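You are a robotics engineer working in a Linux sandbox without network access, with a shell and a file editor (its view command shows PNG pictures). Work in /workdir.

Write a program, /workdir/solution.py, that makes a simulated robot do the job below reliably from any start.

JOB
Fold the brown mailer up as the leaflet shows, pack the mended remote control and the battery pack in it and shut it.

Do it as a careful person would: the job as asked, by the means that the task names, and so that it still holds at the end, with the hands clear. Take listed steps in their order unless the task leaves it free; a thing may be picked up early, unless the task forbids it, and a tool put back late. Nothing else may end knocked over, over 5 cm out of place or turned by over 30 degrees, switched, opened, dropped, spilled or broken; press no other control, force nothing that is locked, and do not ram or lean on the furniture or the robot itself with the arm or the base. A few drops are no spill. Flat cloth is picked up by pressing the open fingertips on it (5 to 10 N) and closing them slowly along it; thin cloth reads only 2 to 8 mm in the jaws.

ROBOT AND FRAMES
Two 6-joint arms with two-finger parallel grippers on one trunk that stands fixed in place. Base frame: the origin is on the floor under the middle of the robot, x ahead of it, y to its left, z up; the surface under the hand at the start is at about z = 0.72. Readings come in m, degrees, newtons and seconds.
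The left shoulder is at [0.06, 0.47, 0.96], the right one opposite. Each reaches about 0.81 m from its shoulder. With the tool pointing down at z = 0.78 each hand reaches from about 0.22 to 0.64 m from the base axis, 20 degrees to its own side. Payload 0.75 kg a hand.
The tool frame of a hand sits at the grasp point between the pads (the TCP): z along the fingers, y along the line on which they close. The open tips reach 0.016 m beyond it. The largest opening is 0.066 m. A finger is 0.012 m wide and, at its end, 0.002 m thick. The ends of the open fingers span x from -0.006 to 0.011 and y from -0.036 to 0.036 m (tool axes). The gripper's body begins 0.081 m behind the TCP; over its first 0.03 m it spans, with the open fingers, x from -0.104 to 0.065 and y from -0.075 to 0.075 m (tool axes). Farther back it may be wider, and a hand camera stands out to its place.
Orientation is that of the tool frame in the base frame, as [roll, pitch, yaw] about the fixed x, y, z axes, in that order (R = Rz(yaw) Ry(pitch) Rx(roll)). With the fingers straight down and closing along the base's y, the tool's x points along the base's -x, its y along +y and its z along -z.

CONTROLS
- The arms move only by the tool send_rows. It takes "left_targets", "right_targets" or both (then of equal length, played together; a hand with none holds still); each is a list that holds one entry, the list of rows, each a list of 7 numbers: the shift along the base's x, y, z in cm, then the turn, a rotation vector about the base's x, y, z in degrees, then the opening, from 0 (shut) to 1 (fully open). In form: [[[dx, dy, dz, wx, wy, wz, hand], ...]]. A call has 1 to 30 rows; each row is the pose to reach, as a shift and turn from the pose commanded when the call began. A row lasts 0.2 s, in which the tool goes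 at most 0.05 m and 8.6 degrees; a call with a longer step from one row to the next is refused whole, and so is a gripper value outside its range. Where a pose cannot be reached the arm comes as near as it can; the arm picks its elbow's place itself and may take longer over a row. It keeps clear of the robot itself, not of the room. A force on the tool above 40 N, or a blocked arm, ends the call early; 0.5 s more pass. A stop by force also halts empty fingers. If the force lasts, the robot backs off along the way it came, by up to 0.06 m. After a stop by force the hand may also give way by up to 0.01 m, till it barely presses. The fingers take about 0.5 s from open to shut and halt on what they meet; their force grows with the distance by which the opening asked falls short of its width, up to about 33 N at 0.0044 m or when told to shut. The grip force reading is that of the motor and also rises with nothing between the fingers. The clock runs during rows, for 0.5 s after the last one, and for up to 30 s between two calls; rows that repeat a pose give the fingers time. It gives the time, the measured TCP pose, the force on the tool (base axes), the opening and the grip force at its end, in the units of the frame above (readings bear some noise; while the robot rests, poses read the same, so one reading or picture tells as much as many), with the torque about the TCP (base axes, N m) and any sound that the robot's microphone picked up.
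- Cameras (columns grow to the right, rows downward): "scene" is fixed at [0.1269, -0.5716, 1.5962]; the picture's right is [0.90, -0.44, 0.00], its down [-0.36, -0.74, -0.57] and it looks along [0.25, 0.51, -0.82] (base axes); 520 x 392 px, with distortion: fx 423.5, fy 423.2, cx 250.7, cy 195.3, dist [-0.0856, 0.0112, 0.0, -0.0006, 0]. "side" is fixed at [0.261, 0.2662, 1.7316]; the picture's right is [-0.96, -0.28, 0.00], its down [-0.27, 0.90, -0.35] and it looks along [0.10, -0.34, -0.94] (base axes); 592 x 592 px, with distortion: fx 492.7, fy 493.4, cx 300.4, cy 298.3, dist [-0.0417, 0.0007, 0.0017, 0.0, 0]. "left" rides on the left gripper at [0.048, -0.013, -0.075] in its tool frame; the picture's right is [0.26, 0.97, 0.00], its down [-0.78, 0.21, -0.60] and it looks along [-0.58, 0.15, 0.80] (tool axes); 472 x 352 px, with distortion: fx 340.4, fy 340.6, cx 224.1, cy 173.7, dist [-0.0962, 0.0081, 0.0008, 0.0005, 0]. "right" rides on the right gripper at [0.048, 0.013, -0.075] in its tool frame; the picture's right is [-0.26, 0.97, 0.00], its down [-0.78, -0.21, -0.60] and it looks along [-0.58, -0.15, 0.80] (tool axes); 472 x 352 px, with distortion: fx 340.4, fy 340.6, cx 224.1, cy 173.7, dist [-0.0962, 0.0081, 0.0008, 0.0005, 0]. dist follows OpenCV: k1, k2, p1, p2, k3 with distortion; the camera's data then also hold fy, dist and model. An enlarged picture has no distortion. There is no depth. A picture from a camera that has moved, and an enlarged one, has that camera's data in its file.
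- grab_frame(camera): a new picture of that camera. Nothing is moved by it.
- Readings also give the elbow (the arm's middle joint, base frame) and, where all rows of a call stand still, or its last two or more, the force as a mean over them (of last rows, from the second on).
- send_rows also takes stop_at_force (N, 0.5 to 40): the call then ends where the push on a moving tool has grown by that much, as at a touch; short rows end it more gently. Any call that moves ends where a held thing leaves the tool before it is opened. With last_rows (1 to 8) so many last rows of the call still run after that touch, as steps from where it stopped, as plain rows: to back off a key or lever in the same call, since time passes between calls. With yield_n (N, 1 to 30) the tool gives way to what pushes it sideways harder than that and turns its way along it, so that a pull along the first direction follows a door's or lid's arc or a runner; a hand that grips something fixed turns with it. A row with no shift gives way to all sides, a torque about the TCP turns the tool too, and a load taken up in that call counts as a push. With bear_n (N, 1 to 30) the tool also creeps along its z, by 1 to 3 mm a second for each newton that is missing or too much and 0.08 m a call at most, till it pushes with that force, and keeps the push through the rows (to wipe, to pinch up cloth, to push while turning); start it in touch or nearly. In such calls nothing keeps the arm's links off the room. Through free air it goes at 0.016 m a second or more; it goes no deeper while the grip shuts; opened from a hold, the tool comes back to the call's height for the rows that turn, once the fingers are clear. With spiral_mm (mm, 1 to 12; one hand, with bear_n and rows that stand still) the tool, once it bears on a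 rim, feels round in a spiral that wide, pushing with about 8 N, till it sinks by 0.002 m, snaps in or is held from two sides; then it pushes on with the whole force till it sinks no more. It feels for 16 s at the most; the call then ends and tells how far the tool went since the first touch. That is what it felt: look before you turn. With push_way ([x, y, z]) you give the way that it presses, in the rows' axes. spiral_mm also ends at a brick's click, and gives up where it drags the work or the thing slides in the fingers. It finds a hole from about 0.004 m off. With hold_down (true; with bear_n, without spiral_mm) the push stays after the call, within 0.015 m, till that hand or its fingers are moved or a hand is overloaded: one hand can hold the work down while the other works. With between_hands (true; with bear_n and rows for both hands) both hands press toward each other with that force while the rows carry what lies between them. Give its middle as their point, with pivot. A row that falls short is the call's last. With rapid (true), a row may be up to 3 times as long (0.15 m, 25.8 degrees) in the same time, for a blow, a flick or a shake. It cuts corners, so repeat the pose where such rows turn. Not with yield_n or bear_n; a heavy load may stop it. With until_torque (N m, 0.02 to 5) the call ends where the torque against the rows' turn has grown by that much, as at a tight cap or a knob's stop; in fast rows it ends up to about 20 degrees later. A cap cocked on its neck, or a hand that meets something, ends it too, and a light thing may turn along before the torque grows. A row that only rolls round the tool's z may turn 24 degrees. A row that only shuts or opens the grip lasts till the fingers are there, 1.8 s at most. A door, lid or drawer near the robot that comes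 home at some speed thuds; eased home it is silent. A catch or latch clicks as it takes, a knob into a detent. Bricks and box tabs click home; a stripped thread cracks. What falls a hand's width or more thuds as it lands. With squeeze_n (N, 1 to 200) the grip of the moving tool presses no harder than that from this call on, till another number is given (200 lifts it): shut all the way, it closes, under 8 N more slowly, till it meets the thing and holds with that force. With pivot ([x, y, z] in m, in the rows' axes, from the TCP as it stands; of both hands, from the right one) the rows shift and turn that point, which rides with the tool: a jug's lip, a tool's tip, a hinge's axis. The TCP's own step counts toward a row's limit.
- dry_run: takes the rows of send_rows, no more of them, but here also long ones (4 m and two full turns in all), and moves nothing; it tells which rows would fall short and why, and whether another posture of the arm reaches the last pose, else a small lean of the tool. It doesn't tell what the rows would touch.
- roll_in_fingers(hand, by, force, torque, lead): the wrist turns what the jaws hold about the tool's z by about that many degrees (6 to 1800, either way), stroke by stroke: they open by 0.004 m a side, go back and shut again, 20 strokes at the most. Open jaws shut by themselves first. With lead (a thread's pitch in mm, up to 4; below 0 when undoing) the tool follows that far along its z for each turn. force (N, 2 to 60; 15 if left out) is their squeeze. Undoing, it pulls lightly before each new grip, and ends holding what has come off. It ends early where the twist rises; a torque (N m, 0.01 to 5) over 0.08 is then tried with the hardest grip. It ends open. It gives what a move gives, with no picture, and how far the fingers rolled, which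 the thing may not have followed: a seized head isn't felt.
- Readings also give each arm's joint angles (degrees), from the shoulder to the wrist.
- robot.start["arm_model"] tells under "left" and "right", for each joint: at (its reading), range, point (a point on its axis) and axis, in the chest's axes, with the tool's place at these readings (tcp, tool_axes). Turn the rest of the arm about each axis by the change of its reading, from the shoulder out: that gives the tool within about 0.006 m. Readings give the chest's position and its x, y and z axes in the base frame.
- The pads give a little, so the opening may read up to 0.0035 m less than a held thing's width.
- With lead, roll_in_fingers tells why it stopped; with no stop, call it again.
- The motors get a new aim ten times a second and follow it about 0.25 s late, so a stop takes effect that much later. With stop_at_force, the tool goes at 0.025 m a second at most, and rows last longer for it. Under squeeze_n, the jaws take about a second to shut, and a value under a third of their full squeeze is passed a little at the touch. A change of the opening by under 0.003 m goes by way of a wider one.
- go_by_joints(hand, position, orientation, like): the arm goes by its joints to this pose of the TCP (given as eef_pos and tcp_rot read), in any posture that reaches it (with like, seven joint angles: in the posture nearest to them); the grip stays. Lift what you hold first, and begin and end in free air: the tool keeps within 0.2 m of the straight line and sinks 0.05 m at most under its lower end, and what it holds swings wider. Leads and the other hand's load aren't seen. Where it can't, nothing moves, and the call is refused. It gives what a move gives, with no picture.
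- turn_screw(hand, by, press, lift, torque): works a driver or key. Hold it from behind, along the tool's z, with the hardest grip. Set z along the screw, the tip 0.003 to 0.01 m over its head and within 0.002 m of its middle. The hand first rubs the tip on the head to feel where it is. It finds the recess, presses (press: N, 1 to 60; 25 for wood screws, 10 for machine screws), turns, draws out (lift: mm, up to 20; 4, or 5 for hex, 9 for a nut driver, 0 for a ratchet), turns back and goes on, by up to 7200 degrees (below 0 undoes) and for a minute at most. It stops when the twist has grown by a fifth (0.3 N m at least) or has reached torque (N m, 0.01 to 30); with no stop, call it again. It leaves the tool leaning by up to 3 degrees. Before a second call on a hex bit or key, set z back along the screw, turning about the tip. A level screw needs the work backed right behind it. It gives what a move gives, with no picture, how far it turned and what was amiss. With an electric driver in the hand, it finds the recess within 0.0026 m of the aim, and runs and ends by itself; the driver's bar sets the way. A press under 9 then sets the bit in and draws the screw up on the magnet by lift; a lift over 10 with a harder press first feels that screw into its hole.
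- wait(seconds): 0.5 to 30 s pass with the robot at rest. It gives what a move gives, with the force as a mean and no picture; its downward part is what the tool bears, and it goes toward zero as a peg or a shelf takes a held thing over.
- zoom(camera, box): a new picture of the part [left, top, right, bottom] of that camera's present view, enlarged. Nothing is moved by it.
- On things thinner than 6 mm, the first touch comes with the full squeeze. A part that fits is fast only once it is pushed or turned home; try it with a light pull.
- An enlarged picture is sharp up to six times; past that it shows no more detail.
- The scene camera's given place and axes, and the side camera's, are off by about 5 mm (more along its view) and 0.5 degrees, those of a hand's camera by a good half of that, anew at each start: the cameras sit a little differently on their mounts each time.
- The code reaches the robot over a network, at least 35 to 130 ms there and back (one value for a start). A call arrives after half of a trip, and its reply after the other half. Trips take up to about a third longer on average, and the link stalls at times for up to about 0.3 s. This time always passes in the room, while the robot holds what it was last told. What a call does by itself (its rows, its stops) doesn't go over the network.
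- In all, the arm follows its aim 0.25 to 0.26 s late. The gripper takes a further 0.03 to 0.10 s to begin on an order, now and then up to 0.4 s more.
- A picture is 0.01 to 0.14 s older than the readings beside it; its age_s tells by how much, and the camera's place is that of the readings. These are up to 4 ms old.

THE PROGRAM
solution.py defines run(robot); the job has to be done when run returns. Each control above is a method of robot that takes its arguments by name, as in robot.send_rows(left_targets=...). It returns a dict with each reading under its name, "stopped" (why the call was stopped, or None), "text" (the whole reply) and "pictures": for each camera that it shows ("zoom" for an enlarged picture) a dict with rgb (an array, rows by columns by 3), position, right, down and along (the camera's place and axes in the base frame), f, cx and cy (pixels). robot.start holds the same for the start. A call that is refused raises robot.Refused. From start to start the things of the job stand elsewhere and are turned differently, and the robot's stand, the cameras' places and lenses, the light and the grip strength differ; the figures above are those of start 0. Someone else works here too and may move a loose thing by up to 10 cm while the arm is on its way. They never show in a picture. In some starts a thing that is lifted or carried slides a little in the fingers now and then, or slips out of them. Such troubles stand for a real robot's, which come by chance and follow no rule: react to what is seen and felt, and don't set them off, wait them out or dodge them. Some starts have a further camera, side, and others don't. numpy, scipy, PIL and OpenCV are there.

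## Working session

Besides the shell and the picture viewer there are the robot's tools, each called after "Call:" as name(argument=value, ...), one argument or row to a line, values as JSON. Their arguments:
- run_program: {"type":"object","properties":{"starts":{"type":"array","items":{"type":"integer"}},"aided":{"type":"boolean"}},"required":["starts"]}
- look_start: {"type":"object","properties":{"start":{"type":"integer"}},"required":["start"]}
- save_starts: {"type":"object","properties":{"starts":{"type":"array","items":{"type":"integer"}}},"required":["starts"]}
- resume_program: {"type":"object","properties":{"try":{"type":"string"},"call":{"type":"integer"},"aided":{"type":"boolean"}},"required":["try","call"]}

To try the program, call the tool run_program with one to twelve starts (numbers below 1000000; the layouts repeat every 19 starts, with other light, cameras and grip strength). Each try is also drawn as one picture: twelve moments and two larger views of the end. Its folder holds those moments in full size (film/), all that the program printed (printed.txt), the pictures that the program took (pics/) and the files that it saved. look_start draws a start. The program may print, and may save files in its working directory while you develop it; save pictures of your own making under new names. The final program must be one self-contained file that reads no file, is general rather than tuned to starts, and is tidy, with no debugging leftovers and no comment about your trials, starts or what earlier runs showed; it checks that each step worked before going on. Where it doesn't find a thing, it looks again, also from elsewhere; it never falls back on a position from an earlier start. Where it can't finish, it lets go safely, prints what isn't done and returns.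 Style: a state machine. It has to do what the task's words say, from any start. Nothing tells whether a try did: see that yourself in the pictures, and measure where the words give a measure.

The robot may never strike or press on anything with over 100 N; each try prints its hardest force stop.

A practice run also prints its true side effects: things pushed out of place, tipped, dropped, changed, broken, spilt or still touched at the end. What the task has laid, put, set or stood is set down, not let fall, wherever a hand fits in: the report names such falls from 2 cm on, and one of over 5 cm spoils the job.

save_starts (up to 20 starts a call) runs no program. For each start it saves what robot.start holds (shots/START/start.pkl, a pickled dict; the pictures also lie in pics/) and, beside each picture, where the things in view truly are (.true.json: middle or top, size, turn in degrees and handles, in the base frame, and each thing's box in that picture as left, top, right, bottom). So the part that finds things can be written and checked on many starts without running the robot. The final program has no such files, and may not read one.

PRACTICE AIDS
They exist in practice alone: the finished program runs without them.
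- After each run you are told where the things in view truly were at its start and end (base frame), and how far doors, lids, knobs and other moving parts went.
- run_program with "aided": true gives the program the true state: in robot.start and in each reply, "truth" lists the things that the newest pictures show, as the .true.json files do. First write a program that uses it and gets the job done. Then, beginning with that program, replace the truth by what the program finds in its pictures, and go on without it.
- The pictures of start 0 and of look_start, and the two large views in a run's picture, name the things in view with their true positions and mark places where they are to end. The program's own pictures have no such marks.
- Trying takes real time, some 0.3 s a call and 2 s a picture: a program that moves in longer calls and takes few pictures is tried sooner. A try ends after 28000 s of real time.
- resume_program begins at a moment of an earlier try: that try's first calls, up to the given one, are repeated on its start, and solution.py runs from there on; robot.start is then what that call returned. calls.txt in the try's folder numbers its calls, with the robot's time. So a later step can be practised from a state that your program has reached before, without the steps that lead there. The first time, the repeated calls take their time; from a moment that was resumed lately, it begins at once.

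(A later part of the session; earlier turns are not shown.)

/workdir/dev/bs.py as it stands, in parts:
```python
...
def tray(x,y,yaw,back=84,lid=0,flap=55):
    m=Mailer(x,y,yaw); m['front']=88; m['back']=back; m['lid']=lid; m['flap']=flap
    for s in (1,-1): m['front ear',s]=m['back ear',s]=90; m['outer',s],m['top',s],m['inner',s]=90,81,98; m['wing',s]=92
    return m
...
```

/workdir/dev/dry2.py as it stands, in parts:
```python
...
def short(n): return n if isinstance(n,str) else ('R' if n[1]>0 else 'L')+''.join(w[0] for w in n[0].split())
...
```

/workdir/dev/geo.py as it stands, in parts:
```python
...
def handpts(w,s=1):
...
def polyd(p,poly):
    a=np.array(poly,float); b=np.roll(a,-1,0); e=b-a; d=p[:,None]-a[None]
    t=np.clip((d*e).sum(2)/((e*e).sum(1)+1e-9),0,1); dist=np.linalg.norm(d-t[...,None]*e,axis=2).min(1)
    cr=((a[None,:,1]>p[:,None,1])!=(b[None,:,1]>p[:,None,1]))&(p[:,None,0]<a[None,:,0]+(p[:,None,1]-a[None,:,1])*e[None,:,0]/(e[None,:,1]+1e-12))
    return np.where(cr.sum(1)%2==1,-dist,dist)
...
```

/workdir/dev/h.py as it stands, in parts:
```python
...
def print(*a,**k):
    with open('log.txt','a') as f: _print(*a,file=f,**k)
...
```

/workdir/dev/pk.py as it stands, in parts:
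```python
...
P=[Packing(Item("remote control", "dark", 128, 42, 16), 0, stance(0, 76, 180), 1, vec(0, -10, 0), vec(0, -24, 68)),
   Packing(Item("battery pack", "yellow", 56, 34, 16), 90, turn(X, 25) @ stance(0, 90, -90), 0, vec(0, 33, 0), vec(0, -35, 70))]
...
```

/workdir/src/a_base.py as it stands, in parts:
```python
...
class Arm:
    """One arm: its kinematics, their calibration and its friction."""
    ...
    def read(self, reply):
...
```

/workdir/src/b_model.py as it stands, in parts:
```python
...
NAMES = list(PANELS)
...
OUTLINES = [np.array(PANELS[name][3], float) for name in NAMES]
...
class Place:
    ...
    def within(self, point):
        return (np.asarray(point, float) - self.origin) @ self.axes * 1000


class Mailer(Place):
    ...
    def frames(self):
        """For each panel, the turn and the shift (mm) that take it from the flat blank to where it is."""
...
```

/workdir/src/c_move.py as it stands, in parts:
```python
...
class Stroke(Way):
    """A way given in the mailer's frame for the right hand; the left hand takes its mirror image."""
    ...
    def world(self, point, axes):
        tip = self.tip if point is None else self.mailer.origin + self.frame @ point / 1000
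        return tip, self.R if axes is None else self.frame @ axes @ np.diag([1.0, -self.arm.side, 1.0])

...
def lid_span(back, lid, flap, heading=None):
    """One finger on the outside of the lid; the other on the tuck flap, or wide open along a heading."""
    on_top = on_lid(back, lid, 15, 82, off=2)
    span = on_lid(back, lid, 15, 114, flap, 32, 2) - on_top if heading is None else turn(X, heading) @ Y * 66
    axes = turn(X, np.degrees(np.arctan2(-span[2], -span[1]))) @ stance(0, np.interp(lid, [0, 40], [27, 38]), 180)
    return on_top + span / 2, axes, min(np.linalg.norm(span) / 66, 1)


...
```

```bash
cd /workdir; ls runs/088_start22/pics | tail -60 | tr '\n' ' '; ls runs/088_start22/film; sed -n 338,358p runs/088_start22/calls.txt | cut -c1-150; cat dev/bs.py; cat /tmp/c4.py 2>/dev/null
```

```text
293_left.json 293_left.png 294_right.json 294_right.png 298_left.json 298_left.png 299_right.json 299_right.png 301_right.json 301_right.png 303_right.json 303_right.png 306_right.json 306_right.png 316_left.json 316_left.png 317_right.json 317_right.png 319_right.json 319_right.png 321_right.json 321_right.png 323_right.json 323_right.png 334_left.json 334_left.png 335_right.json 335_right.png 355_left.json 355_left.png 356_right.json 356_right.png 382_left.json 382_left.png 383_right.json 383_right.png 403_left.json 403_left.png 404_right.json 404_right.png 408_left.json 408_left.png 409_right.json 409_right.png 418_left.json 418_left.png 419_right.json 419_right.png 429_left.json 429_left.png 430_right.json 430_right.png 439_left.json 439_left.png 440_right.json 440_right.png 450_left.json 450_left.png 451_right.json 451_right.png 00_0s.png
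01_37s.png
02_61s.png
03_98s.png
04_176s.png
05_225s.png
06_322s.png
07_400s.png
08_552s.png
09_760s.png
10_846s.png
11_966s.png
338 792.2 s send_rows
339 793.0 s send_rows
340 794.2 s send_rows
341 796.0 s send_rows
342 796.8 s send_rows
343 797.6 s send_rows
344 798.4 s send_rows
345 802.9 s send_rows
346 804.6 s send_rows
347 806.7 s send_rows
348 807.7 s send_rows
349 809.5 s send_rows
350 811.9 s send_rows
351 820.5 s wait
352 822.5 s send_rows
353 826.1 s send_rows
354 826.2 s grab_frame
355 826.3 s grab_frame
356 835.1 s send_rows
357 839.5 s send_rows
358 842.3 s send_rows
__name__='x'; exec(open('/workdir/dev/dry2.py').read())
st=pickle.load(open('/workdir/shots/0/start.pkl','rb')); arm=Arm('left',st)
def clr(P,L,m,ex=(),tip=False):
    out={}
    for name,Rp,tp,poly in zip(NAMES,*m.frames(),OUTLINES):
        if any(z in str(name) for z in ex): continue
        p=(P-tp)@Rp; mm=(np.abs(p[:,2]-1.5)<25)&((L!='tip')|tip)
        if mm.any(): sd=polyd(p[mm,:2],poly); dd=np.hypot(np.maximum(sd,0),p[mm,2]-1.5)-1.5; out[short(name)]=(round(dd.min(),1),str(L[mm][dd.argmin()]))
    return min((v[0],k,v[1]) for k,v in out.items()) if out else (99,'','')
def tray(x,y,yaw,back=84,lid=0,flap=55):
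    m=Mailer(x,y,yaw); m['front']=88; m['back']=back; m['lid']=lid; m['flap']=flap
    for s in (1,-1): m['front ear',s]=m['back ear',s]=90; m['outer',s],m['top',s],m['inner',s]=90,81,98; m['wing',s]=92
    return m
if sys.argv[1:]==['s']:
  res=[]
  for X0 in (350,365):
   for x in (20,35):
    for z in (25,42):
     for b in range(24,50,4):
      for el in range(6,46,6):
       for roll in range(-180,180,30):
        ax=stance(b,el,roll); pt=vec(x,62+5,z)
        rooms=[arm.room(*Stroke(arm,Mailer(X0+dx,dy,-90+da)).world(pt,ax)) for dx,dy,da in ((12,0,4),(12,0,-4),(8,-8,-4),(-12,0,4))]
        if min(rooms)<4: continue
        m=tray(X0,0,-90,88,-2); tip,R=Stroke(arm,m).world(pt,ax); P,L=handpts(0,-1); P=tip*1000+P@R.T
        tb=(P[:,2]-720).min()
        if tb<10: continue
        loc=m.within(P/1000); t=loc[L=='tip']; f=loc[(L=='fing')&(np.abs(loc[:,0])<101)]
        margin=f[:,1].min()-t[:,1].min()
        c=clr(P[L!='fing'],L[L!='fing'],m)
        if c[0]>8: res.append((round(margin,1),X0,x,z,b,el,roll,round(min(rooms)),round(tb),c,round(67-t[:,1].min(),1)))
  for X0 in (350,365):
   for x in (20,35):
    print(X0,x); [print('  ',r) for r in sorted([r for r in res if r[1]==X0 and r[2]==x],key=lambda r:-min(r[0],1.5)*10-min(r[7],15)-min(r[9][0],15))[:6]]
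import sys; sys.argv=['x']; exec(open('/workdir/dev/bs.py').read())
arm=Arm('right',st)
p,a,_=lid_span(83,0,55); p=p-12*wall_normal(1,83+27)
poses=[(p,a),lid_span(88,20,85),lid_span(88,36,118),lid_span(88,55,118),lid_span(88,62,118),lid_span(88,69,114),lid_span(88,71,0,212),lid_span(89,91,0,205)]
for dx,dy in ((0,0),(16,0),(-16,0),(0,16),(0,-16)):
  for da in (-7,0,7):
    m=Mailer(366+dx,dy,-90+da); qs=[arm.joints_for(*Stroke(arm,m).world(*P[:2])) for P in poses]
    print(dx,dy,da,[int(arm.room(*Stroke(arm,m).world(*P[:2]))) for P in poses],'q4',[int(np.degrees(q[3])) if q is not None else None for q in qs],'q5',[int(np.degrees(q[4])) for q in qs[3:]])
```

```bash
cd /workdir; cat dev/dry2.py | head -60; cat src/b_model.py | head -110
```

```text
# dry run of the production moves: perfect arms; reach, slab, table, card, hand-hand
exec(open('/workdir/dev/lib.py').read()); import traceback
g=open('/workdir/dev/geo.py').read(); exec(g[g.index('def boxpts'):])
from scipy.spatial import cKDTree
EXEMPT={'raise_back':'back lid flap wing','fold_front':'front','fold_back':'back lid flap wing','fold_ear':'ear','right_front':'front','right_back':'back','raise_side':'outer top inner ear','roll_side':'outer top inner ear','clamp':'front','unclamp':'front','fold_flap':'flap','fold_wing':'wing','pinch_wing':'wing lid','shut_lid':'lid flap wing back','pinch_up':'top inner'}
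def short(n): return n if isinstance(n,str) else ('R' if n[1]>0 else 'L')+''.join(w[0] for w in n[0].split())
def dry(k,off=(0,0,0),lim=6,only=None,setup=None,state='begin'):
    class Rb: start=pickle.load(open('/workdir/shots/%d/start.pkl'%k,'rb')); Refused=KeyError
    t=json.load(open(glob.glob('/workdir/shots/%d/pics/*scene.true.json'%k)[0])); t=t if isinstance(t,list) else t.get('things',t)
    for f in glob.glob('/workdir/shots/%d/pics/*.true.json'%k): u=json.load(open(f)); t+=u if isinstance(u,list) else u['things']
    T={x['name']:x for x in t}; secs=[0]; seen=set()
    def play(s,*ways,**o):
        n=max(len(w.rows) for w in ways); secs[0]+=0.2*n+0.6; worst={}; st=[f for f in traceback.extract_stack() if f.filename.endswith(('e_hands.py','f_job.py'))]; fn=[f.name for f in st]
        ex=' '.join(EXEMPT.get(f,'') for f in fn).split(); m=job.mailer; FR=m.frames()
        def put(k,v,i,l=''):
            if k not in worst or v<worst[k][0]: worst[k]=(round(float(v)),i,str(l))
        for w in ways: w.stay(n-len(w.rows))
        for i in range(n):
            for w in ways: a=w.arm; a.q=a.goal=w.rows[i][0]; a.grip=w.rows[i][1]; a.push=w.rows[i][2]; a.opening=0.066*a.grip
            if only and not set(only)&set(fn): continue
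            C={}
            for h,a in s.arms.items(): tip,R=a.pose(); P,L=handpts(66*a.grip,-a.side); C[h]=tip*1000+P@R.T,L
            for w in ways:
                a=w.arm; P,L=C[a.name]; h=a.name[0]; q=a.q
                put(h+'room',np.degrees(min((q-JOINT_LOW).min(),(JOINT_HIGH-q).min(),abs(q[4]),q[2]-0.3)),i,np.degrees(q).round())
                mm=(L!='tip')&(L!='fing'); z=P[mm,2]-720; put(h+'table',z.min(),i,L[mm][z.argmin()])
                kk=np.maximum(P[:,0]-185,P[:,2]-840); put(h+'slab',kk.min(),i,L[kk.argmin()])
                for name,Rp,tp,poly in zip(NAMES,*FR,OUTLINES):
                    if abs(Rp[2,2]-1)<1e-3 and tp[2]<725 or any(z in str(name) for z in ex): continue
                    p=(P-tp)@Rp; mm=(np.abs(p[:,2]-1.5)<9)&(L!='tip')
                    if mm.any(): sd=polyd(p[mm,:2],poly); dd=np.hypot(np.maximum(sd,0),p[mm,2]-1.5)-1.5; put(h+':'+short(name),dd.min()+4,i,L[mm][dd.argmin()])
            D=cKDTree(C['left'][0]).query(C['right'][0][::2])[0]; put('hands',D.min()-4-20*('survey' in fn),i,C['right'][1][::2][D.argmin()])
        if s.__dict__.get('width') and a.grip==0: a.opening=s.width/1000
        if fn[-1]=='nip': ways[0].arm.opening=0.06
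        bad={k:v for k,v in worst.items() if v[0]<lim}; key=(st[-1].lineno,tuple(bad))
        if bad and key not in seen: seen.add(key); print(k,'>'.join(fn[1:]),st[-1].lineno,'of',n,bad)
    Body.play=play; Body.regain=Body.take=Body.settle=lambda s,*a,**k:None; Body.wait=lambda s,t:secs.__setitem__(0,secs[0]+t)
    job=Job(Rb); job.picture=lambda arm=None:None; first=[1]; G=globals()
    def measure(m,v,c,e):
        if m['front']>80 and first: first.pop(); m.state[:3]+=off; 
        if m['back ear',-1]>80 and m['front']==86: m['front']=m['back']=80
        job.body.width=0; job.tabs.update(left=2*(only!=['press_side']),right=2*(only!=['press_side'])); return True
    def search(m,*a): x=T['brown mailer']; m.state[:3]=*np.array(x['centre'][:2])*1000,x['yaw']
    def spot(it,v): x=[T[n] for n in T if it.name in n][0]; it.state[:]=*np.array(x['centre'][:2])*1000,x['yaw']+90*(it.colour=='dark'); job.body.width=it.size[it.colour=='dark']; return True
    Item.showing=lambda *a:1; G.update(climb=lambda *a:0,measure=measure,search=search,spot=spot,fit=lambda *a,**k:None)
    def rec(): traceback.print_exc(limit=-4); raise GiveUp('dry')
    job.recover=lambda:(_ for _ in ()).throw(GiveUp('dry'))
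    add=Way.add
    def add2(s,q):
        try: add0(s,q)
        except Trouble: print(k,'UNREACHABLE',[(f.name,f.lineno) for f in traceback.extract_stack() if f.filename.endswith(('e_hands.py','f_job.py'))][1:],None if q is None else np.degrees(q),np.degrees(s.q)); raise
    Way.add=add2
    if setup: setup(job)
    job.run(state); print(k,'%.0f s'%secs[0])
add0=Way.add
if __name__=='__main__':
    for k in eval(sys.argv[1]): dry(k,*[eval(a) for a in sys.argv[2:]])


# ---------------------------------------------------------------- the mailer
# Millimetres in the mailer's frame: x to its right, y toward the lid, z up from the table.

CARD = 3.0
WALL_Y, EAR_X, SIDE_X, TOP_X, INNER_X, RIM_X = 59.0, 95.0, 98.2, 159.4, 166.1, 224.5
LID_Y, WING_X, FLAP_Y = 120.0, 87.0, 234.0
SIDE_CREASES = ("outer", "top", "inner")
OUTLINE_POINTS = 80


def mirrored(half):
    return half + [(-x, y) for x, y in half[::-1]]


def mailer_panels():
    """Each panel's parent, a point of its crease, its outward direction and its outline when flat."""
    panels = {
        "base": (None, None, None, mirrored([(SIDE_X, -WALL_Y), (SIDE_X, WALL_Y)])),
        "front": ("base", (0, -WALL_Y), -Y, mirrored(
            [(0.1, -109.5), (5.5, -111), (9.2, -114.5), (10.6, -120), (EAR_X, -120), (EAR_X, -WALL_Y)])),
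        "back": ("base", (0, WALL_Y), Y, mirrored([(EAR_X, WALL_Y), (EAR_X, LID_Y)])),
        "lid": ("back", (0, LID_Y), Y, mirrored([(87.5, LID_Y), (87.5, FLAP_Y)])),
        "flap": ("lid", (0, FLAP_Y), Y, mirrored(
            [(82.3, FLAP_Y), (82.3, 267), (80.5, 275), (76, 282), (69, 287), (61, 288.7)]))}
    ear = [(EAR_X, 61.8), (146, 61.8), (149.3, 65.5), (149.3, 102.3), (125, 115.7), (EAR_X, 118.3)]
    wing = [(87.5, 122.5), (95.5, 124), (104, 128), (113, 135), (121.5, 144.5), (130, 156.5), (138.8, 171),
            (138.8, 209.5), (87.5, 227.5)]
    inner = [(INNER_X, -56.3), (RIM_X, -53.3), (RIM_X, -42.5), (227.5, -40), (227.5, -22), (RIM_X, -19.5)]
    inner += [(x, -y) for x, y in inner[::-1]]
    outer = [(SIDE_X, -60.5), (TOP_X, -60.5), (TOP_X, 60.5), (SIDE_X, 60.5)]
    top = [(TOP_X, -56.5), (INNER_X, -56.5), (INNER_X, 56.5), (TOP_X, 56.5)]
    for s in (1, -1):
        for name, parent, x, outline in (
                ("front ear", "front", EAR_X, [(x, -y) for x, y in ear[::-1]]), ("back ear", "back", EAR_X, ear),
                ("wing", "lid", WING_X, wing), ("outer", "base", SIDE_X, outer),
                ("top", ("outer", s), TOP_X, top), ("inner", ("top", s), INNER_X, inner)):
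            panels[name, s] = (parent, (s * x, 0), s * X, [(s * u, v) for u, v in outline[::s]])
    return panels


PANELS = mailer_panels()
NAMES = list(PANELS)
PARENT = [NAMES.index(PANELS[name][0]) if PANELS[name][0] else None for name in NAMES]
HINGE = np.array([[*(PANELS[name][1] or (0, 0)), CARD / 2] for name in NAMES], float)
CREASE = np.array([Z if name == "base" else np.cross(PANELS[name][2], Z) for name in NAMES])
OUTLINES = [np.array(PANELS[name][3], float) for name in NAMES]
CORNERS = np.array([[[x, y, z] for x, y in np.resize(outline, (12, 2)) for z in (0, CARD)] for outline in OUTLINES])


def carried_by():
    """Which panels (rows) move with which crease (columns); the base's turn counts as the first crease."""
    table = np.eye(len(NAMES), dtype=bool)
    for k in range(1, len(NAMES)):
        table[k] |= table[PARENT[k]]
    return table


def blank_map():
    """The flat blank as a picture of panel numbers, two pixels to the millimetre."""
    picture = np.full((1200, 1200), 255, np.uint8)
    for k, outline in enumerate(OUTLINES):
        cv2.fillPoly(picture, [np.round(outline * 2 + 600).astype(np.int32)], k)
    return picture


def rim_samples(spacing=4.5):
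    """Points along the panels' outlines, their outward normals, their panels, and whether the card is cut there."""
    points, normals, owners = [], [], []
    for k, outline in enumerate(OUTLINES):
        sense = np.sign(cv2.contourArea(outline.astype(np.float32), True))
        for a, b in zip(outline, np.roll(outline, -1, axis=0)):
            count = int(np.linalg.norm(b - a) / spacing)
            points += [[*(a + (b - a) * (i + 0.5) / count), CARD / 2] for i in range(count)]
            normals += [sense * unit([b[1] - a[1], a[0] - b[0], 0]) for _ in range(count)]
            owners += [k] * count
    points, normals, owners = np.array(points), np.array(normals), np.array(owners)
    beyond = np.round((points + 1.5 * normals) * 2 + 600).astype(int)
    joined = [other != 255 and (PARENT[other] == k or PARENT[k] == other)
              for k, other in zip(owners, BLANK[beyond[:, 1], beyond[:, 0]])]
    return points, normals, owners, ~np.array(joined)


CARRIED, BLANK = carried_by(), blank_map()
RIM, RIM_NORMAL, RIM_PANEL, RIM_CUT = rim_samples()


class Place:
    """A place and a turn on the table."""

    def __init__(self, x, y, yaw):
        self.state = np.array([x, y, yaw], float)       # mm and degrees

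    @property
    def origin(self):
        return np.array([self.state[0] / 1000, self.state[1] / 1000, TABLE])

    @property
    def axes(self):
        return turn(Z, self.state[2])

    def within(self, point):
        return (np.asarray(point, float) - self.origin) @ self.axes * 1000


class Mailer(Place):
    """Where the mailer lies; its state goes on with the angles of the creases."""

    def __init__(self, x, y, yaw):
```

```bash
cd /workdir; cat > /tmp/d1.py <<'E'
import sys; sys.argv=['x']; exec(open('/workdir/dev/bs.py').read())
arm=Arm('right',st)
def allc(P,L,m):
    out={}
    for name,Rp,tp,poly in zip(NAMES,*m.frames(),OUTLINES):
        p=(P-tp)@Rp; sd=polyd(p[:,:2],poly); dd=np.hypot(np.maximum(sd,0),p[:,2]-1.5)-1.5
        if dd.min()<14: out[short(name)]=(round(float(dd.min()),1),str(L[dd.argmin()]),m.within(P[dd.argmin()]/1000).round().tolist())
    return out
for pose,miss,op,lid,flap in ((lid_span(88,69,114),(7.7,12.8,.2),37,60,139),(lid_span(89,76,0,208),(8.3,28.5,15.5),66,50,99),(lid_span(89,91,0,205),(0,28.7,34.6),66,50,100),(lid_span(89,91,0,205),(0,0,0),66,90,90)):
    m=tray(367,0,-90,91,lid,flap); tip,R=Stroke(arm,m).world(pose[0]+miss,pose[1]); P,L=handpts(op,1); P=tip*1000+P@R.T
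    print(lid,allc(P,L,m),(P[:,2]-720).min())
E
python3 /tmp/d1.py; sed -n '/def boxpts/,$p' dev/geo.py | head -30
```

```text
60 {'front': (8.1, 'fing', [78.0, -61.0, 72.0]), 'lid': (-1.2, 'tip', [29.0, 1.0, 94.0]), 'flap': (2.8, 'tip', [26.0, -30.0, 72.0]), 'Rfe': (13.0, 'fing', [92.0, -69.0, 72.0]), 'Rw': (2.9, 'fing', [85.0, -46.0, 86.0]), 'Ro': (12.9, 'fing', [92.0, -69.0, 72.0]), 'Rt': (12.3, 'fing', [85.0, -65.0, 72.0]), 'Ri': (12.4, 'fing', [85.0, -65.0, 72.0])} 52.23836524602223
50 {'front': (3.6, 'fing', [50.0, -61.0, 68.0]), 'lid': (-1.4, 'tip', [26.0, 13.0, 99.0]), 'flap': (-0.2, 'fing', [30.0, -59.0, 87.0]), 'Rw': (10.3, 'fing', [86.0, 7.0, 118.0])} 52.745159924053155
50 {'front': (4.3, 'fing', [32.0, -61.0, 68.0]), 'lid': (-1.4, 'fing', [28.0, 5.0, 105.0]), 'flap': (2.6, 'fing', [20.0, -61.0, 86.0]), 'Rw': (9.2, 'fing', [84.0, 5.0, 118.0])} 52.728961807528435
90 {'lid': (-1.3, 'tip', [18.0, -20.0, 61.0])} 18.1289618075283
def boxpts(x,y,h,st=9):
    xs,ys,hs=[np.linspace(a,b,max(2,int(abs(b-a)/st)+2)) for a,b in (x,y,h)]
    G=np.stack(np.meshgrid(xs,ys,hs,indexing='ij'),-1); m=np.ones(G.shape[:3],bool); m[1:-1,1:-1,1:-1]=False
    return G[m]
_HP={}
def handpts(w,s=1):
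    # tool frame, origin tip midpoint, mm ; returns pts, labels
    k=(round(w),s)
    if k in _HP: return _HP[k]
    P=[];L=[]
    for f in (1,-1):
        for h in [0,3,6,10,14,18,23,28,34,40,46,52,59,66,74,82,90]:
            hw=5+0.354*min(h,66); a=w/2+0.096*min(h,66); b=w/2+2+0.466*min(h,80)
            for x in np.linspace(-hw,hw,int(hw/4)+2):
                for y in (a,b): P.append([x,f*y,-h]); L.append('tip' if h<=10 else 'fing')
            for y in np.linspace(a,b,int((b-a)/6)+2)[1:-1]:
                for x in (-hw,hw): P.append([x,f*y,-h]); L.append('tip' if h<=10 else 'fing')
    for nm,x,y,h in (('rail',(-27,23),(-72,72),(97,122)),('body',(-32,28),(-32,32),(122,235)),('cam',(25,63),(13*s-20,13*s+20),(88,112)),('d405',(-106,-27),(-23,23),(95,140))):
        B=boxpts(x,y,h); B[:,2]*=-1; P+=B.tolist(); L+=[nm]*len(B)
    _HP[k]=np.array(P),np.array(L); return _HP[k]
def polyd(p,poly):
    a=np.array(poly,float); b=np.roll(a,-1,0); e=b-a; d=p[:,None]-a[None]
    t=np.clip((d*e).sum(2)/((e*e).sum(1)+1e-9),0,1); dist=np.linalg.norm(d-t[...,None]*e,axis=2).min(1)
    cr=((a[None,:,1]>p[:,None,1])!=(b[None,:,1]>p[:,None,1]))&(p[:,None,0]<a[None,:,0]+(p[:,None,1]-a[None,:,1])*e[None,:,0]/(e[None,:,1]+1e-12))
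    return np.where(cr.sum(1)%2==1,-dist,dist)
def W(pose,p): return np.array([pose[0],pose[1],TABLE])+(np.asarray(p)@turn(Z,pose[2]).T)/1000
POSE=(0.345,0,-90)
def cloud(s,tip,R,w,pose=None):
    pose=pose or POSE; P,L=handpts(w,s); P=P@R.T+tip
    B=turn(Z,pose[2]); arm=ARM[s]; q=arm.joints_for(W(pose,tip),B@R); room=arm.room(W(pose,tip),B@R)
```

```bash
cd /workdir; grep -l "packed and shut" runs/*/log.txt; for f in $(grep -l "packed and shut" runs/*/log.txt); do tail -14 $f | cut -c1-200; done; tail -25 runs/073_start0/printed.txt | cut -c1-220; sed -n '/def shut_lid/,/def let_go/p' old/src_v3/e_hands.py; sed -n '/def lid_span/,/^def [a-k]/p' old/src_v3/c_move.py | head -12
```

```text
runs/078_start4/log.txt
runs/080_start7/log.txt
-- m29 shut (call 336)
     shut_lid:1287 l miss [ 8.1 -2.4 -9.4] F [-1.   2.7  8.8] op 65.8 box [-0.1 -0.1 -0. ] 
   STOP stopped in row 21 (right hand): the held thing left the tool; the commanded
   STOP stopped in row 2 (right hand): the force on the tool passed its limit at 47
shut: stopped in row 2 (right hand): the force on the tool passed its limit at 47 N (the readings are from after the stop); the commanded pose is now the measured one
look31 746s [375.6 -17.2 -83.8] lid=26 flap=79 Rt=95 Ri=85 | err [-16.3  -1.4  -0.1] lid=-28 flap=-33 Rt=-14 Ri=13 
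     shut_lid:1287 l miss [ 7.2 -3.3 -8.7] F [ 0.1 -0.2  9.5] op 65.8 box [-0.   0.1 -0.1] 
   STOP stopped in row 18 (right hand): the held thing left the tool; the commanded
     shut_lid:1297 r miss [-0.7 -8.4 -4.1] F [-2.6  1.1  4.5] op 38.1 box [-4.4  1.4 -1.5] lid=72 flap=116 Rw=88
     shut_lid:1301 r miss [ 1.9 -2.  -2.1] F [ 1.6 -1.3 12.3] op 66.2 box [-8.3 -2.  -2.2] lid=91 flap=88 Rw=89
     shut_lid:1303 r miss [ 1.4  0.8 -0.8] F [-0.5  2.4 -2.7] op 66.2 box [-8.3 -2.  -2.2] lid=91 flap=88 Rw=89
     shut_lid:1304 l miss [-3.8  2.1  6. ] F [-2.2  2.  -1.8] op 65.8 box [-7.7 -4.  -1.9] lid=91 Rw=89
look32 784s [367.9 -21.2 -85.6] lid=91 Rw=89 Lw=89 | err [ 0.1  0.7 -0.1] lid=-8 
The mailer is folded, packed and shut.
     fold_wing:1466 r miss [-1.7  5.3 -1.1] F [-1.9  3.  -2.4] op 0.1 box [ 1.9  0.3 -0.6] Rfe=90 Rw=90 Lfe=90
     fold_wing:1467 r miss [-0.8  4.6 -1.5] F [-0.3  3.2 -3.7] op 0.1 box [ 1.9  0.4 -0.7] Rfe=90 Rw=90 Lfe=90
look38 925s [393.2   7.7 -92.2] flap=61 Rw=90 | err [ 0.2  0.5 -0.3] Rfe=-5 Lfe=-5 Lbe=-5 q0.95 
     fold_wing:1466 l miss [-0.5  4.8  5.5] F [ 3.  -4.8  2.3] op 0.0 box [ 1.4 -1.1  0.1] lid=-5 Rfe=90 Lfe=90 Lbe=90 Lw=148
     fold_wing:1466 l miss [0.1 1.9 0.5] F [-0.4  3.6 -2.6] op 0.0 box [ 1.3 -1.3  0. ] Rfe=90 Lfe=90 Lbe=90 Lw=88
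     fold_wing:1467 l miss [-0.4 -0.2  0.6] F [-1.1  2.5 -3.6] op 0.0 box [ 1.3 -1.3  0. ] Rfe=90 Lfe=90 Lbe=90 Lw=88
look39 969s [394.7   7.  -92.5] flap=61 Lw=88 | err [ 0.4  0.4 -0.1] Rfe=-5 Rw=4 Lfe=-5 Lbe=-5 Lw=5 q0.94 
-- m33 shut (call 404)
     shut_lid:1481 l miss [-2.  -8.8 -7.3] F [-2.7  2.9  0.2] op 38.9 box [ 4.9 -0.5  0.1] lid=42 flap=111 Lfe=90 Lbe=90 Lw=88
     shut_lid:1485 l miss [-0.9 -3.6 -2.7] F [-0.7  1.   3.9] op 39.7 box [6.7 0.  0.1] lid=71 flap=102 Lfe=90 Lbe=90 Lw=88
     shut_lid:1489 l miss [ 1.3 -4.  -1.9] F [ 2.6 -1.7 11.1] op 66.2 box [2.2 2.1 0.4] lid=91 flap=88 Rfe=90 Lfe=90 Lbe=90
     shut_lid:1491 l miss [ 0.5  0.2 -1.6] F [-1.5  2.9 -2.7] op 65.5 box [2.3 2.1 0.5] lid=91 flap=88 Lfe=90 Lbe=90
look40 1009s [397.3   9.7 -92.2] back=91 lid=91 Rw=90 Lw=89 | err [-0.1  0.8 -0.1] lid=6 Rfe=-5 Rbe=-4 Lfe=-5 Lbe=-5 q0.94 
The mailer is folded, packed and shut.
down r tip [-5.2 36.5 13.3] miss [-5.2  1.5  3.7] F [-1.2  0.2  7.2] op 55.1 | back=86 lid=-2 flap~1 Rw=-1 Lw=1 366.1 z0
battery pack [-2.9 35.1 11. ] 183.20720810010226 back~86 lid=-2 flap~1 Rw=-1 Lw=1 366.0 z0
MARK k 559.9
clamp l tip [-44.1 -58.4  47.3] miss [ 0.9  1.4 -0.2] F [-6.7  2.4 10.7] op 2.5 | back=86 lid=-1 flap~1 Rw=-1 Lw~1 366.5 z1
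40 r tip [ 69.3  60.6 188.7] miss [ 2.3  2.7 -1.1] F [-0.2  3.  -0.3] op 11.2 | back=86 lid=3 flap=30 Rw=-1 Lw~1 366.4 z0
stopped: stopped in row 5 (right hand): the held thing left the tool; the commanded pose is now the measured one
80 r tip [ 69.1  48.4 177. ] miss [ 2.1 -3.2 -3.1] F [-0.8 -0.8  6.5] op 11.4 | back=86 lid=7 flap=80 Rw=-1 Lw~1 366.3 z1
112 r tip [ 68.9  52.4 172.6] miss [1.9 0.3 1.9] F [-2.6 -0.6  5.7] op 9.4 | back=85 lid=3 flap=110 Rw=-1 Lw~1 366.9 z1
flap r tip [141.5  53.1 176.1] miss [  4.5  -1.5 -10.4] F [-1.   2.6 -3. ] op 30.1 | back=85 flap=59 Rw=-1 Lw~1 367.0 z1
45 r tip [122.8  28.5 117.9] miss [ 1.4 -4.  -4.9] F [ 2.3  5.2 -3.2] op 0.0 | back=91 lid=8 flap=59 Rw=35 Lw~1 366.4 z1
145 r tip [ 56.3  40.7 125. ] miss [ 1.   2.6 -1.7] F [ 2.3 -3.3 -0.3] op 0.0 | back=91 lid=-6 flap=59 Rw=146 Lw~1 369.1 z1
wing r tip [144.1  21.6 131.3] miss [ 1.9 -0.1 -3.1] F [-1.9  2.5 -2.8] op 0.0 | back=90 lid=-1 flap~59 Rw=86 Lw~1 369.3 z0
clamp r tip [-42.7 -62.6  47.3] miss [ 2.3 -2.8 -0.1] F [-5.1  2.1 10.3] op 2.5 | back=90 lid=-1 flap~53 Rw~86 Lw=1 367.0 z1
45 l tip [112.   46.8 149.8] miss [-9.5 14.3 26.9] F [-1.1  4.9 -2.8] op 0.0 | back=91 lid=9 flap=53 Rw~86 Lw=6 366.5 z1
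145 l tip [ 59.3  69.2 154.2] miss [ 4.  31.2 27.5] F [ 3.3 -1.3  2.3] op 0.0 | back=91 lid=8 flap=53 Rw~86 Lw=12 365.7 z2
wing l tip [137.1  39.5 159.7] miss [-5.1 17.9 25.3] F [-1.   2.9 -3.2] op 0.0 | back=91 flap~53 Rw~86 Lw=2 365.7 z2
MARK l 658.7
16 r tip [ 42.   16.8 158. ] miss [ 2.  -7.3 -2.2] F [-1.  5.  1.] op 53.2 | back~91 lid=14 flap=75 Rw=86 Lw=-2 360.8 z0
36 r tip [ 38.  -17.5 134.4] miss [ -2.  -12.2  -1.9] F [-2.7  2.   1.5] op 46.1 | back~91 lid=36 flap=100 Rw=87 Lw=-28 362.0 z0
56 r tip [ 39.1 -33.4 104.9] miss [ -0.9 -10.9  -2.3] F [-1.4  1.9  2.2] op 37.9 | back~91 lid=58 flap=113 Rw=88 Lw=-24 369.0 z1
70 r tip [ 39.6 -40.9  82.5] miss [ -0.4 -10.   -3.4] F [-0.8  0.6  5.1] op 38.0 | back~91 lid=72 flap=108 Rw=89 Lw=-29 371.4 z0
90 r tip [ 43.6 -51.2  53.1] miss [ 3.6 -1.4  0.6] F [ 6.  -2.5 16.4] op 66.0 | back~91 lid=89 flap=91 Rw=89 Lw=-36 366.0 z0
press r tip [ 43.2 -51.   53. ] miss [ 3.2 -1.2  0.6] F [ 5.9 -2.1 15.6] op 66.0 | back~91 lid=89 flap=91 Rw=89 Lw=-36 366.0 z0
off r tip [134.2 -61.9 134. ] miss [ 4.2 -4.1 -3.4] F [-2.   1.3 -2.5] op 66.0 | back~91 lid=89 flap=91 Rw=89 Lw=-36 367.6 z0
front=89 back~91 lid=89 flap=91 Rfe~90 Rbe~90 Rw=89 Ro=90 Rt=82 Ri=98 Lfe=90 Lbe=90 Lw=-36 Lo=90 Lt=84 Li=96 | 367.6 -25.4 -100.7 z0 t0 0
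    def shut_lid(self):
        """Bring the lid down with one finger while the other curls the flap in behind the front wall."""
        arm = self.handier(*lid_span(88, 70, 110)[:2])
        back, start, flap = (self.mailer[crease] for crease in ("back", "lid", "flap"))
        point, axes, _ = lid_span(back, start, flap)
        point = point - 12 * wall_normal(1, back + start + flap / 2)
        self.go(self.way(arm).fly(point + vec(130, 12, 10), axes, 1).move(point), within=0.0015)
        stroke, curled = self.way(arm), max(36, start + 3)
        for share in np.linspace(0, 1, 16):
            lid, curl = start + (curled - start) * share, np.interp(share, [0.2, 1], [flap, 116])
            stroke.move(*lid_span(np.interp(share, [0, 0.3], [back, 88]), lid, curl), lid_push(lid), degrees=8)
        self.play(stroke)
        stroke = self.way(arm)
        for lid in np.linspace(curled, 70, 11):
            stroke.move(*lid_span(88, lid, np.interp(lid, [58, 70], [116, 110])), lid_push(lid), degrees=8)
        self.play(stroke)
        stroke = self.way(arm).move(*lid_span(88, 72, 0, 212))
        for lid in np.linspace(75, 91, 4):
            stroke.move(*lid_span(89, lid, 0, 205), -np.interp(lid, [72, 90], [4, 9]) * Z)
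        self.play(stroke.stay(2).move(push=-12 * Z).stay(2))
        self.body.wait(8)
        self.play(self.way(arm).ease().shift(10, -8, 25).shift(80, 0, 60))
        for crease in ("back", "lid", "flap", ("wing", 1), ("wing", -1)):
            self.mailer[crease] = 90

    def let_go(self):
def lid_span(back, lid, flap, heading=None):
    """One finger on the outside of the lid; the other on the tuck flap, or wide open along a heading."""
    on_top = on_lid(back, lid, 30, 83, off=2)
    span = on_lid(back, lid, 30, 114, flap, 31, 2) - on_top if heading is None else turn(X, heading) @ Y * 66
    axes = turn(X, np.degrees(np.arctan2(-span[2], -span[1]))) @ stance(0, np.interp(lid, [0, 40], [27, 38]), 180)
    return on_top + span / 2, axes, min(np.linalg.norm(span) / 66, 1)


def lid_push(lid):
    """The lid is pushed nearly straight down, so that the box stays where it is."""
    return vec(0, np.interp(lid, [15, 40], [-1, 0]), -np.interp(lid, [0, 12, 25, 45, 70], [3, 6.5, 6, 4, 3.2]))
```

```bash
cd /workdir; for k in 24 25 28; do echo == $k; grep -v "^-- m[1-9] " runs/088_start$k/log.txt | sed 's/| err \[[^]]*\]/|/' | cut -c1-170; done
```

```text
== 24
survey01 gauge [ 2.6 -0.9 -0.2] [array([ 0.1,  0.5, -0.2, -0.9, -1.1, -1.1]), array([-0.8,  0.2, -0. ,  1.8, -0.7,  1.9])]
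look02 31s [294.9  43.  -89.6]  |  q0.97 
look03 41s [313.1   5.3 -90.4]  |  q0.96 
look04 59s [308.2   3.5 -90. ] Rt=12 |  q0.95 
look05 77s [305.6   3.2 -90.2] Lt=12 |  q0.97 
look06 87s [312.7   1.2 -90.2]  |  q0.97 
look07 126s [311.5   1.2 -90.6] back=37 lid=2 |  q0.93 
look08 136s [375.6  -0.1 -89.8] back=33 |  q0.95 
look09 152s [374.8   1.3 -89.9] front=16 Rfe=0 Lfe=1 | Rt=-4 q0.93 
look10 188s [381.6   2.6 -88.5] front=84 Rfe=-6 Lfe=-6 |  q0.91 
-- m10 back_wall (call 107)
look11 233s [381.5   2.  -88.5] back=83 lid=12 Lbe=-1 | Rt=-4 Lw=-4 q0.95 
-- m12 ears (call 121)
look12 286s [381.1   2.3 -88.7] front=81 back=72 Rfe=88 | Rt=-4 Lw=-4 q0.97 
look13 342s [380.3   2.4 -88.2] front=79 back=79 Lfe=86 Lbe=84 | Rt=-4 Lw=-4 q0.97 
-- m15 walls_upright (call 153)
look14 379s [377.7   2.4 -87.2] front=85 back=83 | Rt=-4 Lw=-4 q0.98 
look15 404s [374.7   3.1 -86.3] front=85 back=83 | Rt=-4 Lw=-4 q0.97 
-- m18 side_walls (call 172)
look16 433s [372.9   9.3 -85.7] front=90 back=80 Rbe=80 Ro=50 | Lw=-5 q0.90 
look17 460s [373.2   9.3 -85.8] front=85 Rt=39 Ri=67 | Rt=-26 Ri=29 Lw=-5 q0.97 
look18 492s [373.7  10.6 -85.4] Rt=39 Ri=71 | Rt=16 Ri=-15 Lw=-4 q0.97 
look19 528s [374.   11.4 -85.5] Rt=39 Ri=72 | Rt=16 Ri=-16 Lw=-4 q0.96 
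look20 562s [374.4  11.4 -85.4] Rt=39 Ri=73 | Rt=16 Ri=-17 Lw=-4 q0.97 
Not done: could not lock the right side wall; the steps from 'side walls' on are left.
== 25
survey01 gauge [-8.2  1.  -0.3] [array([-0.5, -0.2,  0.2,  0.9,  1.4, -2.3]), array([-0.5,  0.1,  0.2,  1.2,  2.6, -4.7])]
look02 28s [ 302.7   40.3 -125.8]  |  q0.97 
look03 39s [314.9   6.9 -93.8]  |  q0.98 
look04 48s [313.9   1.7 -91. ]  |  q0.98 
look05 66s [311.1   1.  -90.4] Rt=12 |  q0.97 
look06 86s [308.4   1.1 -90.5] Lt=10 |  q0.95 
look07 125s [310.4   0.8 -91.1] back=37 lid=2 |  q0.94 
look08 137s [374.8   2.9 -89.6] back=34 |  q0.96 
look09 152s [372.1   4.4 -88.6] front=15 Rfe=0 Lfe=1 |  q0.95 
look10 164s [381.2   0.7 -89.7]  |  q0.97 
look11 201s [389.8   3.3 -88.1] front=84 Rfe=-1 Lfe=-1 |  q0.97 
-- m10 back_wall (call 126)
look12 213s [382.6   1.2 -89.5]  |  q0.97 
look13 257s [383.5  -0.3 -89.4] back=81 lid=10 Lbe=-1 |  q0.98 
-- m12 ears (call 150)
look14 306s [384.1   0.8 -89.1] front=80 back=77 Rfe=85 |  q0.99 
look15 359s [383.3   0.1 -89.1] front=79 back=78 Lfe=86 Lbe=84 |  q0.98 
-- m15 walls_upright (call 179)
look16 394s [380.    0.5 -88.1] front=84 back=83 |  q0.98 
look17 420s [378.1  -0.6 -87.4] front=84 back=82 |  q0.99 
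-- m18 side_walls (call 201)
look18 446s [378.6   0.9 -86.9] front=90 back=80 Rbe=85 | Lw=-4 q0.91 
look19 453s [378.    0.8 -87.1] front=84 Rt=14 Ri=22 | Rt=14 Ri=-14 q0.98 
look20 481s [378.1   1.7 -87.2] front=87 Ro=48 |  q0.89 
look21 510s [378.3   2.8 -87.1] front=84 Ro=52 Rt=31 Ri=68 | Rt=20 Ri=-20 q0.98 
look22 546s [375.6   4.9 -87.2] Ro=52 Rt=32 Ri=72 | Rt=-16 Ri=17 q0.98 
look23 581s [376.3   4.9 -87.1] Ro=52 Rt=32 Ri=72 | Rt=-18 Ri=19 q0.97 
Not done: could not lock the right side wall; the steps from 'side walls' on are left.
== 28
survey01 gauge [ 1.8  0.2 -0.2] [array([-0.3, -0. , -0. ,  0.2, -1.6, -4.7]), array([-0.5,  0.1,  0.1,  1.2,  0. , -0.4])]
look02 29s [346.1  85.4 -70.4]  |  q0.93 
look03 40s [323.   11.7 -87.6]  |  q0.97 
look04 49s [317.7   3.6 -89.2]  |  q0.98 
look05 67s [312.7   2.3 -89.1] Rt=11 |  q0.97 
look06 86s [312.1   0.2 -89.8] Lt=7 |  q0.98 
look07 125s [309.4  -0.2 -87.5] back=0 lid=0 |  q0.98 
look08 166s [308.1  -3.6 -86.5] back=37 lid=2 |  q0.87 
look09 177s [370.2  -2.5 -88.6] back=34 |  q0.88 
look10 187s [381.9  -0.7 -89.1]  |  q0.89 
look11 203s [380.9  -0.  -88.5] front=15 Rfe=0 Lfe=1 |  q0.90 
look12 241s [387.9   0.9 -87.2] front=85 Rfe=-7 Lfe=-7 |  q0.88 
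-- m11 back_wall (call 139)
look13 285s [387.6   1.1 -87.4] back=82 lid=12 Lbe=-1 |  q0.94 
-- m13 ears (call 153)
look14 336s [387.    1.8 -87.4] front=81 back=78 Rfe=86 |  q0.96 
look15 388s [387.7   2.2 -87.4] front=80 back=78 Lfe=86 Lbe=83 | Rw=-4 Li=4 q0.97 
-- m16 walls_upright (call 183)
look16 425s [385.6   3.  -86.8] front=85 back=82 | Rw=-4 Rt=-4 Li=4 q0.98 
look17 450s [383.5   3.3 -86.3] front=85 back=82 | Rw=-4 Rt=-4 Li=4 q0.99 
-- m19 side_walls (call 205)
look18 475s [381.9  10.2 -85. ] front=89 Rbe=87 Ro=50 | Lw=-4 Li=4 q0.89 
   TEXT heard: click, click
look19 503s [381.7  10.1 -85.2] Rfe=90 Ro=90 Rt=81 | Rfe=-4 Li=4 q0.98 
look20 532s [384.6   2.1 -86.4] Ri=98 Lo=50 | Rfe=-4 Ro=4 q0.81 
   STOP stopped in row 21 (left hand): the held thing left the tool; the commanded 
look21 560s [383.9   2.2 -85.5] Lo=52 Lt=48 Li=63 | Rfe=-4 Lt=16 Li=-15 q0.97 
   STOP stopped in row 5 (left hand): the force on the tool passed its limit at 41 
side walls: stopped in row 5 (left hand): the force on the tool passed its limit at 41 N (the readings are from after the stop); the commanded pose is now the measured on
look22 591s [394.   -2.  -86.3]  | Lfe=11 Lbe=7 Lt=15 Li=-14 q0.96 
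look23 636s [369.8  -3.6 -90.2]  | lid=4 Lfe=11 Lbe=7 Lt=15 Li=-14 q0.93 
   STOP stopped in row 4 (left hand): the force on the tool passed its limit at 40 
side walls: stopped in row 4 (left hand): the force on the tool passed its limit at 40 N (the readings are from after the stop); the commanded pose is now the measured on
look24 662s [378.3  -7.3 -90.9]  | Lfe=4 Lbe=5 Lt=15 Li=-14 q0.93 
look25 698s [367.8  -0.2 -90.2]  | Lfe=4 Lbe=5 Lt=15 Li=-15 q0.93 
   STOP stopped in row 4 (left hand): the force on the tool passed its limit at 40 
side walls: stopped in row 4 (left hand): the force on the tool passed its limit at 40 N (the readings are from after the stop); the commanded pose is now the measured on
look26 725s [375.6  -3.6 -90.7]  | Lfe=4 Lbe=7 Lt=14 Li=-14 q0.92 
look27 765s [370.2  -0.9 -90.4]  | Lbe=7 Lt=14 Li=-14 q0.93 
Not done: could not lock the left side wall; the steps from 'side walls' on are left.
```

```bash
cd /workdir; grep -v "^-- m[1-9] " runs/088_start27/log.txt | sed 's/| err \[[^]]*\]/|/' | cut -c1-190 | head -60; sed -n 2,32p runs/088_start26/log.txt | sed 's/| err \[[^]]*\]/|/' | cut -c1-150
```

```text
survey01 gauge [1.5 1.6 0.2] [array([-0.3, -0.2, -0.1,  1.4, -0.3,  2.4]), array([-0.4,  0.3,  0.4,  1.6, -1.2, -2.8])]
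look02 29s [ 285.2   67.  -104. ]  |  q0.95 
look03 39s [314.4   5.3 -91.7]  |  q0.97 
look04 58s [309.2   3.5 -91.2] Rt=10 |  q0.95 
look05 78s [304.9   5.8 -91.4] Lt=10 |  q0.96 
look06 87s [314.3   1.5 -90.9]  |  q0.94 
look07 126s [311.6   1.2 -91.2] back=37 lid=4 |  q0.92 
look08 138s [377.    1.4 -90. ] back=33 |  q0.93 
look09 153s [376.7   2.7 -89.5] front=16 Rfe=0 Lfe=1 |  q0.93 
look10 189s [383.5   4.3 -88.5] front=86 Rfe=-10 Lfe=-10 |  q0.91 
-- m10 back_wall (call 114)
look11 232s [382.5   5.5 -88.7] back=83 lid=12 Lbe=-1 | Lw=-4 q0.95 
-- m12 ears (call 125)
look12 283s [385.5   7.4 -87.6] front=81 back=77 Rfe=89 | Lw=-4 q0.96 
look13 337s [385.4   7.7 -87.6] front=82 back=78 Lfe=87 Lbe=85 | Lw=-4 q0.93 
-- m15 walls_upright (call 158)
look14 373s [384.3   7.9 -86.8] front=86 back=82 | Lw=-4 q0.94 
look15 399s [382.7   8.8 -86.4] front=86 back=82 | Rw=-4 Lw=-4 q0.94 
-- m18 side_walls (call 180)
look16 426s [382.7  17.3 -84.6] front=90 Rbe=87 Ro=46 | Lw=-4 q0.93 
   STOP stopped in row 21 (right hand): the held thing left the tool; the commanded
   STOP stopped (right hand): the held thing left the tool; the commanded pose is n
look17 456s [383.7  13.3 -85.3] Ro=90 Rt=73 | Rt=8 Lw=-4 q0.92 
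   TEXT heard: click, click
     press_side:1456 r miss [ 0.8 -3.  -0.8] F [-3.6  4.8 15.9] op 0.0 box [ 0.2 -1.7 -0. ] 
     press_side:1458 r miss [-0.5  0.4  1.4] F [-1.   0.7 -0.5] op 0.0 box [ 0.  -1.2  0. ] 
look18 466s [383.7  13.1 -85.3] Ro=90 Rt=80 | Lw=-4 q0.92 
look19 493s [389.2   9.2 -86.1] Rbe=90 Ri=99 Lo=49 | Lo=20 q0.75 
   TEXT heard: click, click
look20 519s [389.1   9.3 -86.1] Lfe=90 Lbe=90 Lo=90 Lt=81 Li=98 | lid=4 Lbe=-4 q0.83 
-- m22 pack (call 238)
look21 529s [366.    0.2 -90.1]  | lid=4 Lbe=-4 q0.83 
item22 remote 1.00 [ 266.4 -307.6  -15.8] z 0.728 err [ 0.6  0.6 -0.7] 16 [100.   94.3  75.6]
item23 remote 1.00 [ 266.4 -307.6  -15.8] z 0.728 err [-1.4  0.6 -0.2] 16 [100.   95.   65.9]
item24 local 0.98 [ 263. -307.  -15.] [58.8 88.4 85.2]
look25 564s [365.   -2.  -89.5] lid=7 flap=1 Rw=-1 Lw=1 | lid=5 Lbe=-4 q0.83 
item26 local 0.61 [355.    3.5 -91.6] [100.   52.7  28.3]
item27 batter 1.00 [ 448.4 -313.1  -74.8] z 0.728 err [-0.4  2.1  0.8] 16 [100.   79.6 105. ]
item28 batter 1.00 [ 448.4 -313.1  -74.8] z 0.728 err [-0.4  1.1  1.8] 16 [100.   81.6 150.5]
item29 local 1.00 [ 448. -314.  105.] [100.   66.2 212.8]
look30 599s [ 306.2  168.3 -138.3] lid=11 flap=1 Rw=1 Lw=1 | back=-7 Rw=-9 Lbe=-4 Lw=131 q0.17 NOT OK
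look31 599s [ 306.2  168.3 -138.3]  | front=-94 back=-9 lid=-4 flap=13 Rw=-21 Rt=-46 Lw=-43 Lo=-6 q0.17 NOT OK
pack: the mailer is not seen clearly
look32 632s [ 306.2  168.3 -138.3]  | front=-95 back=-10 flap=12 Rw=-19 Rt=19 Lw=-43 Lo=-6 q0.30 NOT OK
look33 632s [ 306.2  168.3 -138.3]  | front=-94 back=-11 flap=12 Rw=-21 Rt=-45 Lw=32 Lo=-6 q0.19 NOT OK
pack: the mailer is not seen clearly
look34 689s [ 306.2  168.3 -138.3]  | front=-86 Rw=-6 Rt=7 Lbe=-69 Lw=-40 Lo=-90 q0.41 NOT OK
look35 689s [ 306.2  168.3 -138.3]  | front=-69 back=-4 Lfe=-20 Lw=-46 Lo=-6 q0.19 NOT OK
pack: the mailer is not seen clearly
look36 747s [ 306.2  168.3 -138.3]  | front=-91 back=-29 lid=28 Rt=7 Lbe=33 Lw=-48 Lo=-87 q0.42 NOT OK
look37 747s [ 306.2  168.3 -138.3]  | front=-74 back=-31 lid=29 Rt=7 Lfe=-20 Lbe=33 Lw=-43 Lo=-12 q0.21 NOT OK
pack: the mailer is not seen clearly
look38 804s [ 306.2  168.3 -138.3]  | front=-83 back=-35 lid=35 Rw=5 Rt=21 Lfe=-20 Lbe=33 Lw=-46 Lo=-12 q0.38 NOT OK
look39 804s [ 306.2  168.3 -138.3]  | front=-71 back=-37 lid=35 Rt=-36 Lfe=-20 Lbe=33 Lw=-46 Lo=-12 q0.21 NOT OK
pack: the mailer is not seen clearly
look40 868s [ 306.2  168.3 -138.3]  | front=-87 back=-38 lid=38 Rt=-34 Lfe=-20 Lbe=33 Lw=-47 Lo=-45 Lt=-29 Li=-46 q0.31 NOT OK
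look41 868s [ 306.2  168.3 -138.3]  | front=-75 back=-39 lid=38 Rw=6 Rt=-31 Lw=-46 Lo=-9 q0.20 NOT OK
pack: the mailer is not seen clearly
look42 932s [ 306.2  168.3 -138.3]  | front=-73 back=-42 lid=42 Rw=7 Rt=22 Lw=-47 Lo=-9 q0.40 NOT OK
look43 932s [ 306.2  168.3 -138.3]  | front=-74 back=-44 lid=43 Rw=7 Rt=-34 Lw=-43 Lo=-9 q0.22 NOT OK
survey01 gauge [ 6.2 -1.5 -0.2] [array([ 0. , -0.2, -0.1, -1.1, -2.3, -4.1]), array([-1.1,  0.1, -0.4,  2.4, -0.6,  0.7])]
look02 30s [301.3  53.7 -86.7]  |  q0.98 
-- m2 side_creases (call 30)
look03 40s [315.1   6.8 -89.9]  |  q0.97 
look04 58s [312.3   7.5 -89.5] Rt=10 |  q0.96 
look05 78s [308.5   7.6 -89.7] Lt=12 |  q0.98 
look06 88s [313.4   2.2 -90.1]  |  q0.98 
-- m5 lid_up (call 67)
look07 127s [310.6   0.3 -89.4] back=37 lid=2 |  q0.96 
-- m7 front_wall (call 83)
look08 139s [374.8   2.5 -90.4] back=33 |  q0.95 
look09 154s [374.3   4.3 -90.6] front=15 Rfe=0 Lfe=1 |  q0.96 
look10 191s [382.2   6.3 -88.8] front=85 Rfe=-9 Lfe=-9 |  q0.94 
-- m10 back_wall (call 115)
look11 237s [381.9   6.6 -89.2] back=83 lid=12 Lbe=-1 |  q0.97 
-- m12 ears (call 130)
look12 288s [381.1   6.2 -89.5] front=82 back=78 Rfe=86 |  q0.99 
look13 340s [381.    6.3 -89.3] front=81 back=78 Lfe=86 Lbe=84 |  q0.99 
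-- m15 walls_upright (call 158)
look14 374s [379.6   7.  -88.4] front=86 back=83 |  q0.98 
look15 399s [379.3   7.3 -87.7] front=85 back=83 |  q0.99 
-- m18 side_walls (call 178)
look16 427s [380.7  13.2 -86.3] front=90 Rbe=86 Ro=49 |  q0.91 
look17 455s [381.6  14.5 -85.7] Rfe=90 Ro=90 Rt=80 | Rfe=-4 q0.99 
   TEXT heard: click, click
     press_side:1456 r miss [ 1.9 -0.1 -0.7] F [-4.7  6.1 14.1] op 0.0 box [ 0.2 -0.4 -0.1] Rfe=90
     press_side:1458 r miss [ 0.6  0.4 -0.3] F [-0.5 -0.3 -2. ] op 0.0 box [-0.3 -1.6 -0.1] Rfe=90
look18 466s [380.8  13.  -85.9] Ro=90 Rt=82 | Rfe=-4 q0.99 
look19 494s [385.9   8.6 -87.6] Rbe=90 Ri=98 Lo=50 | Rfe=-4 q0.85 
   TEXT heard: click, click
look20 522s [385.9   8.5 -87.6] Lfe=90 Lbe=90 Lo=90 Lt=81 Li=99 | Rfe=-4 Lbe=-4 q0.98 
```

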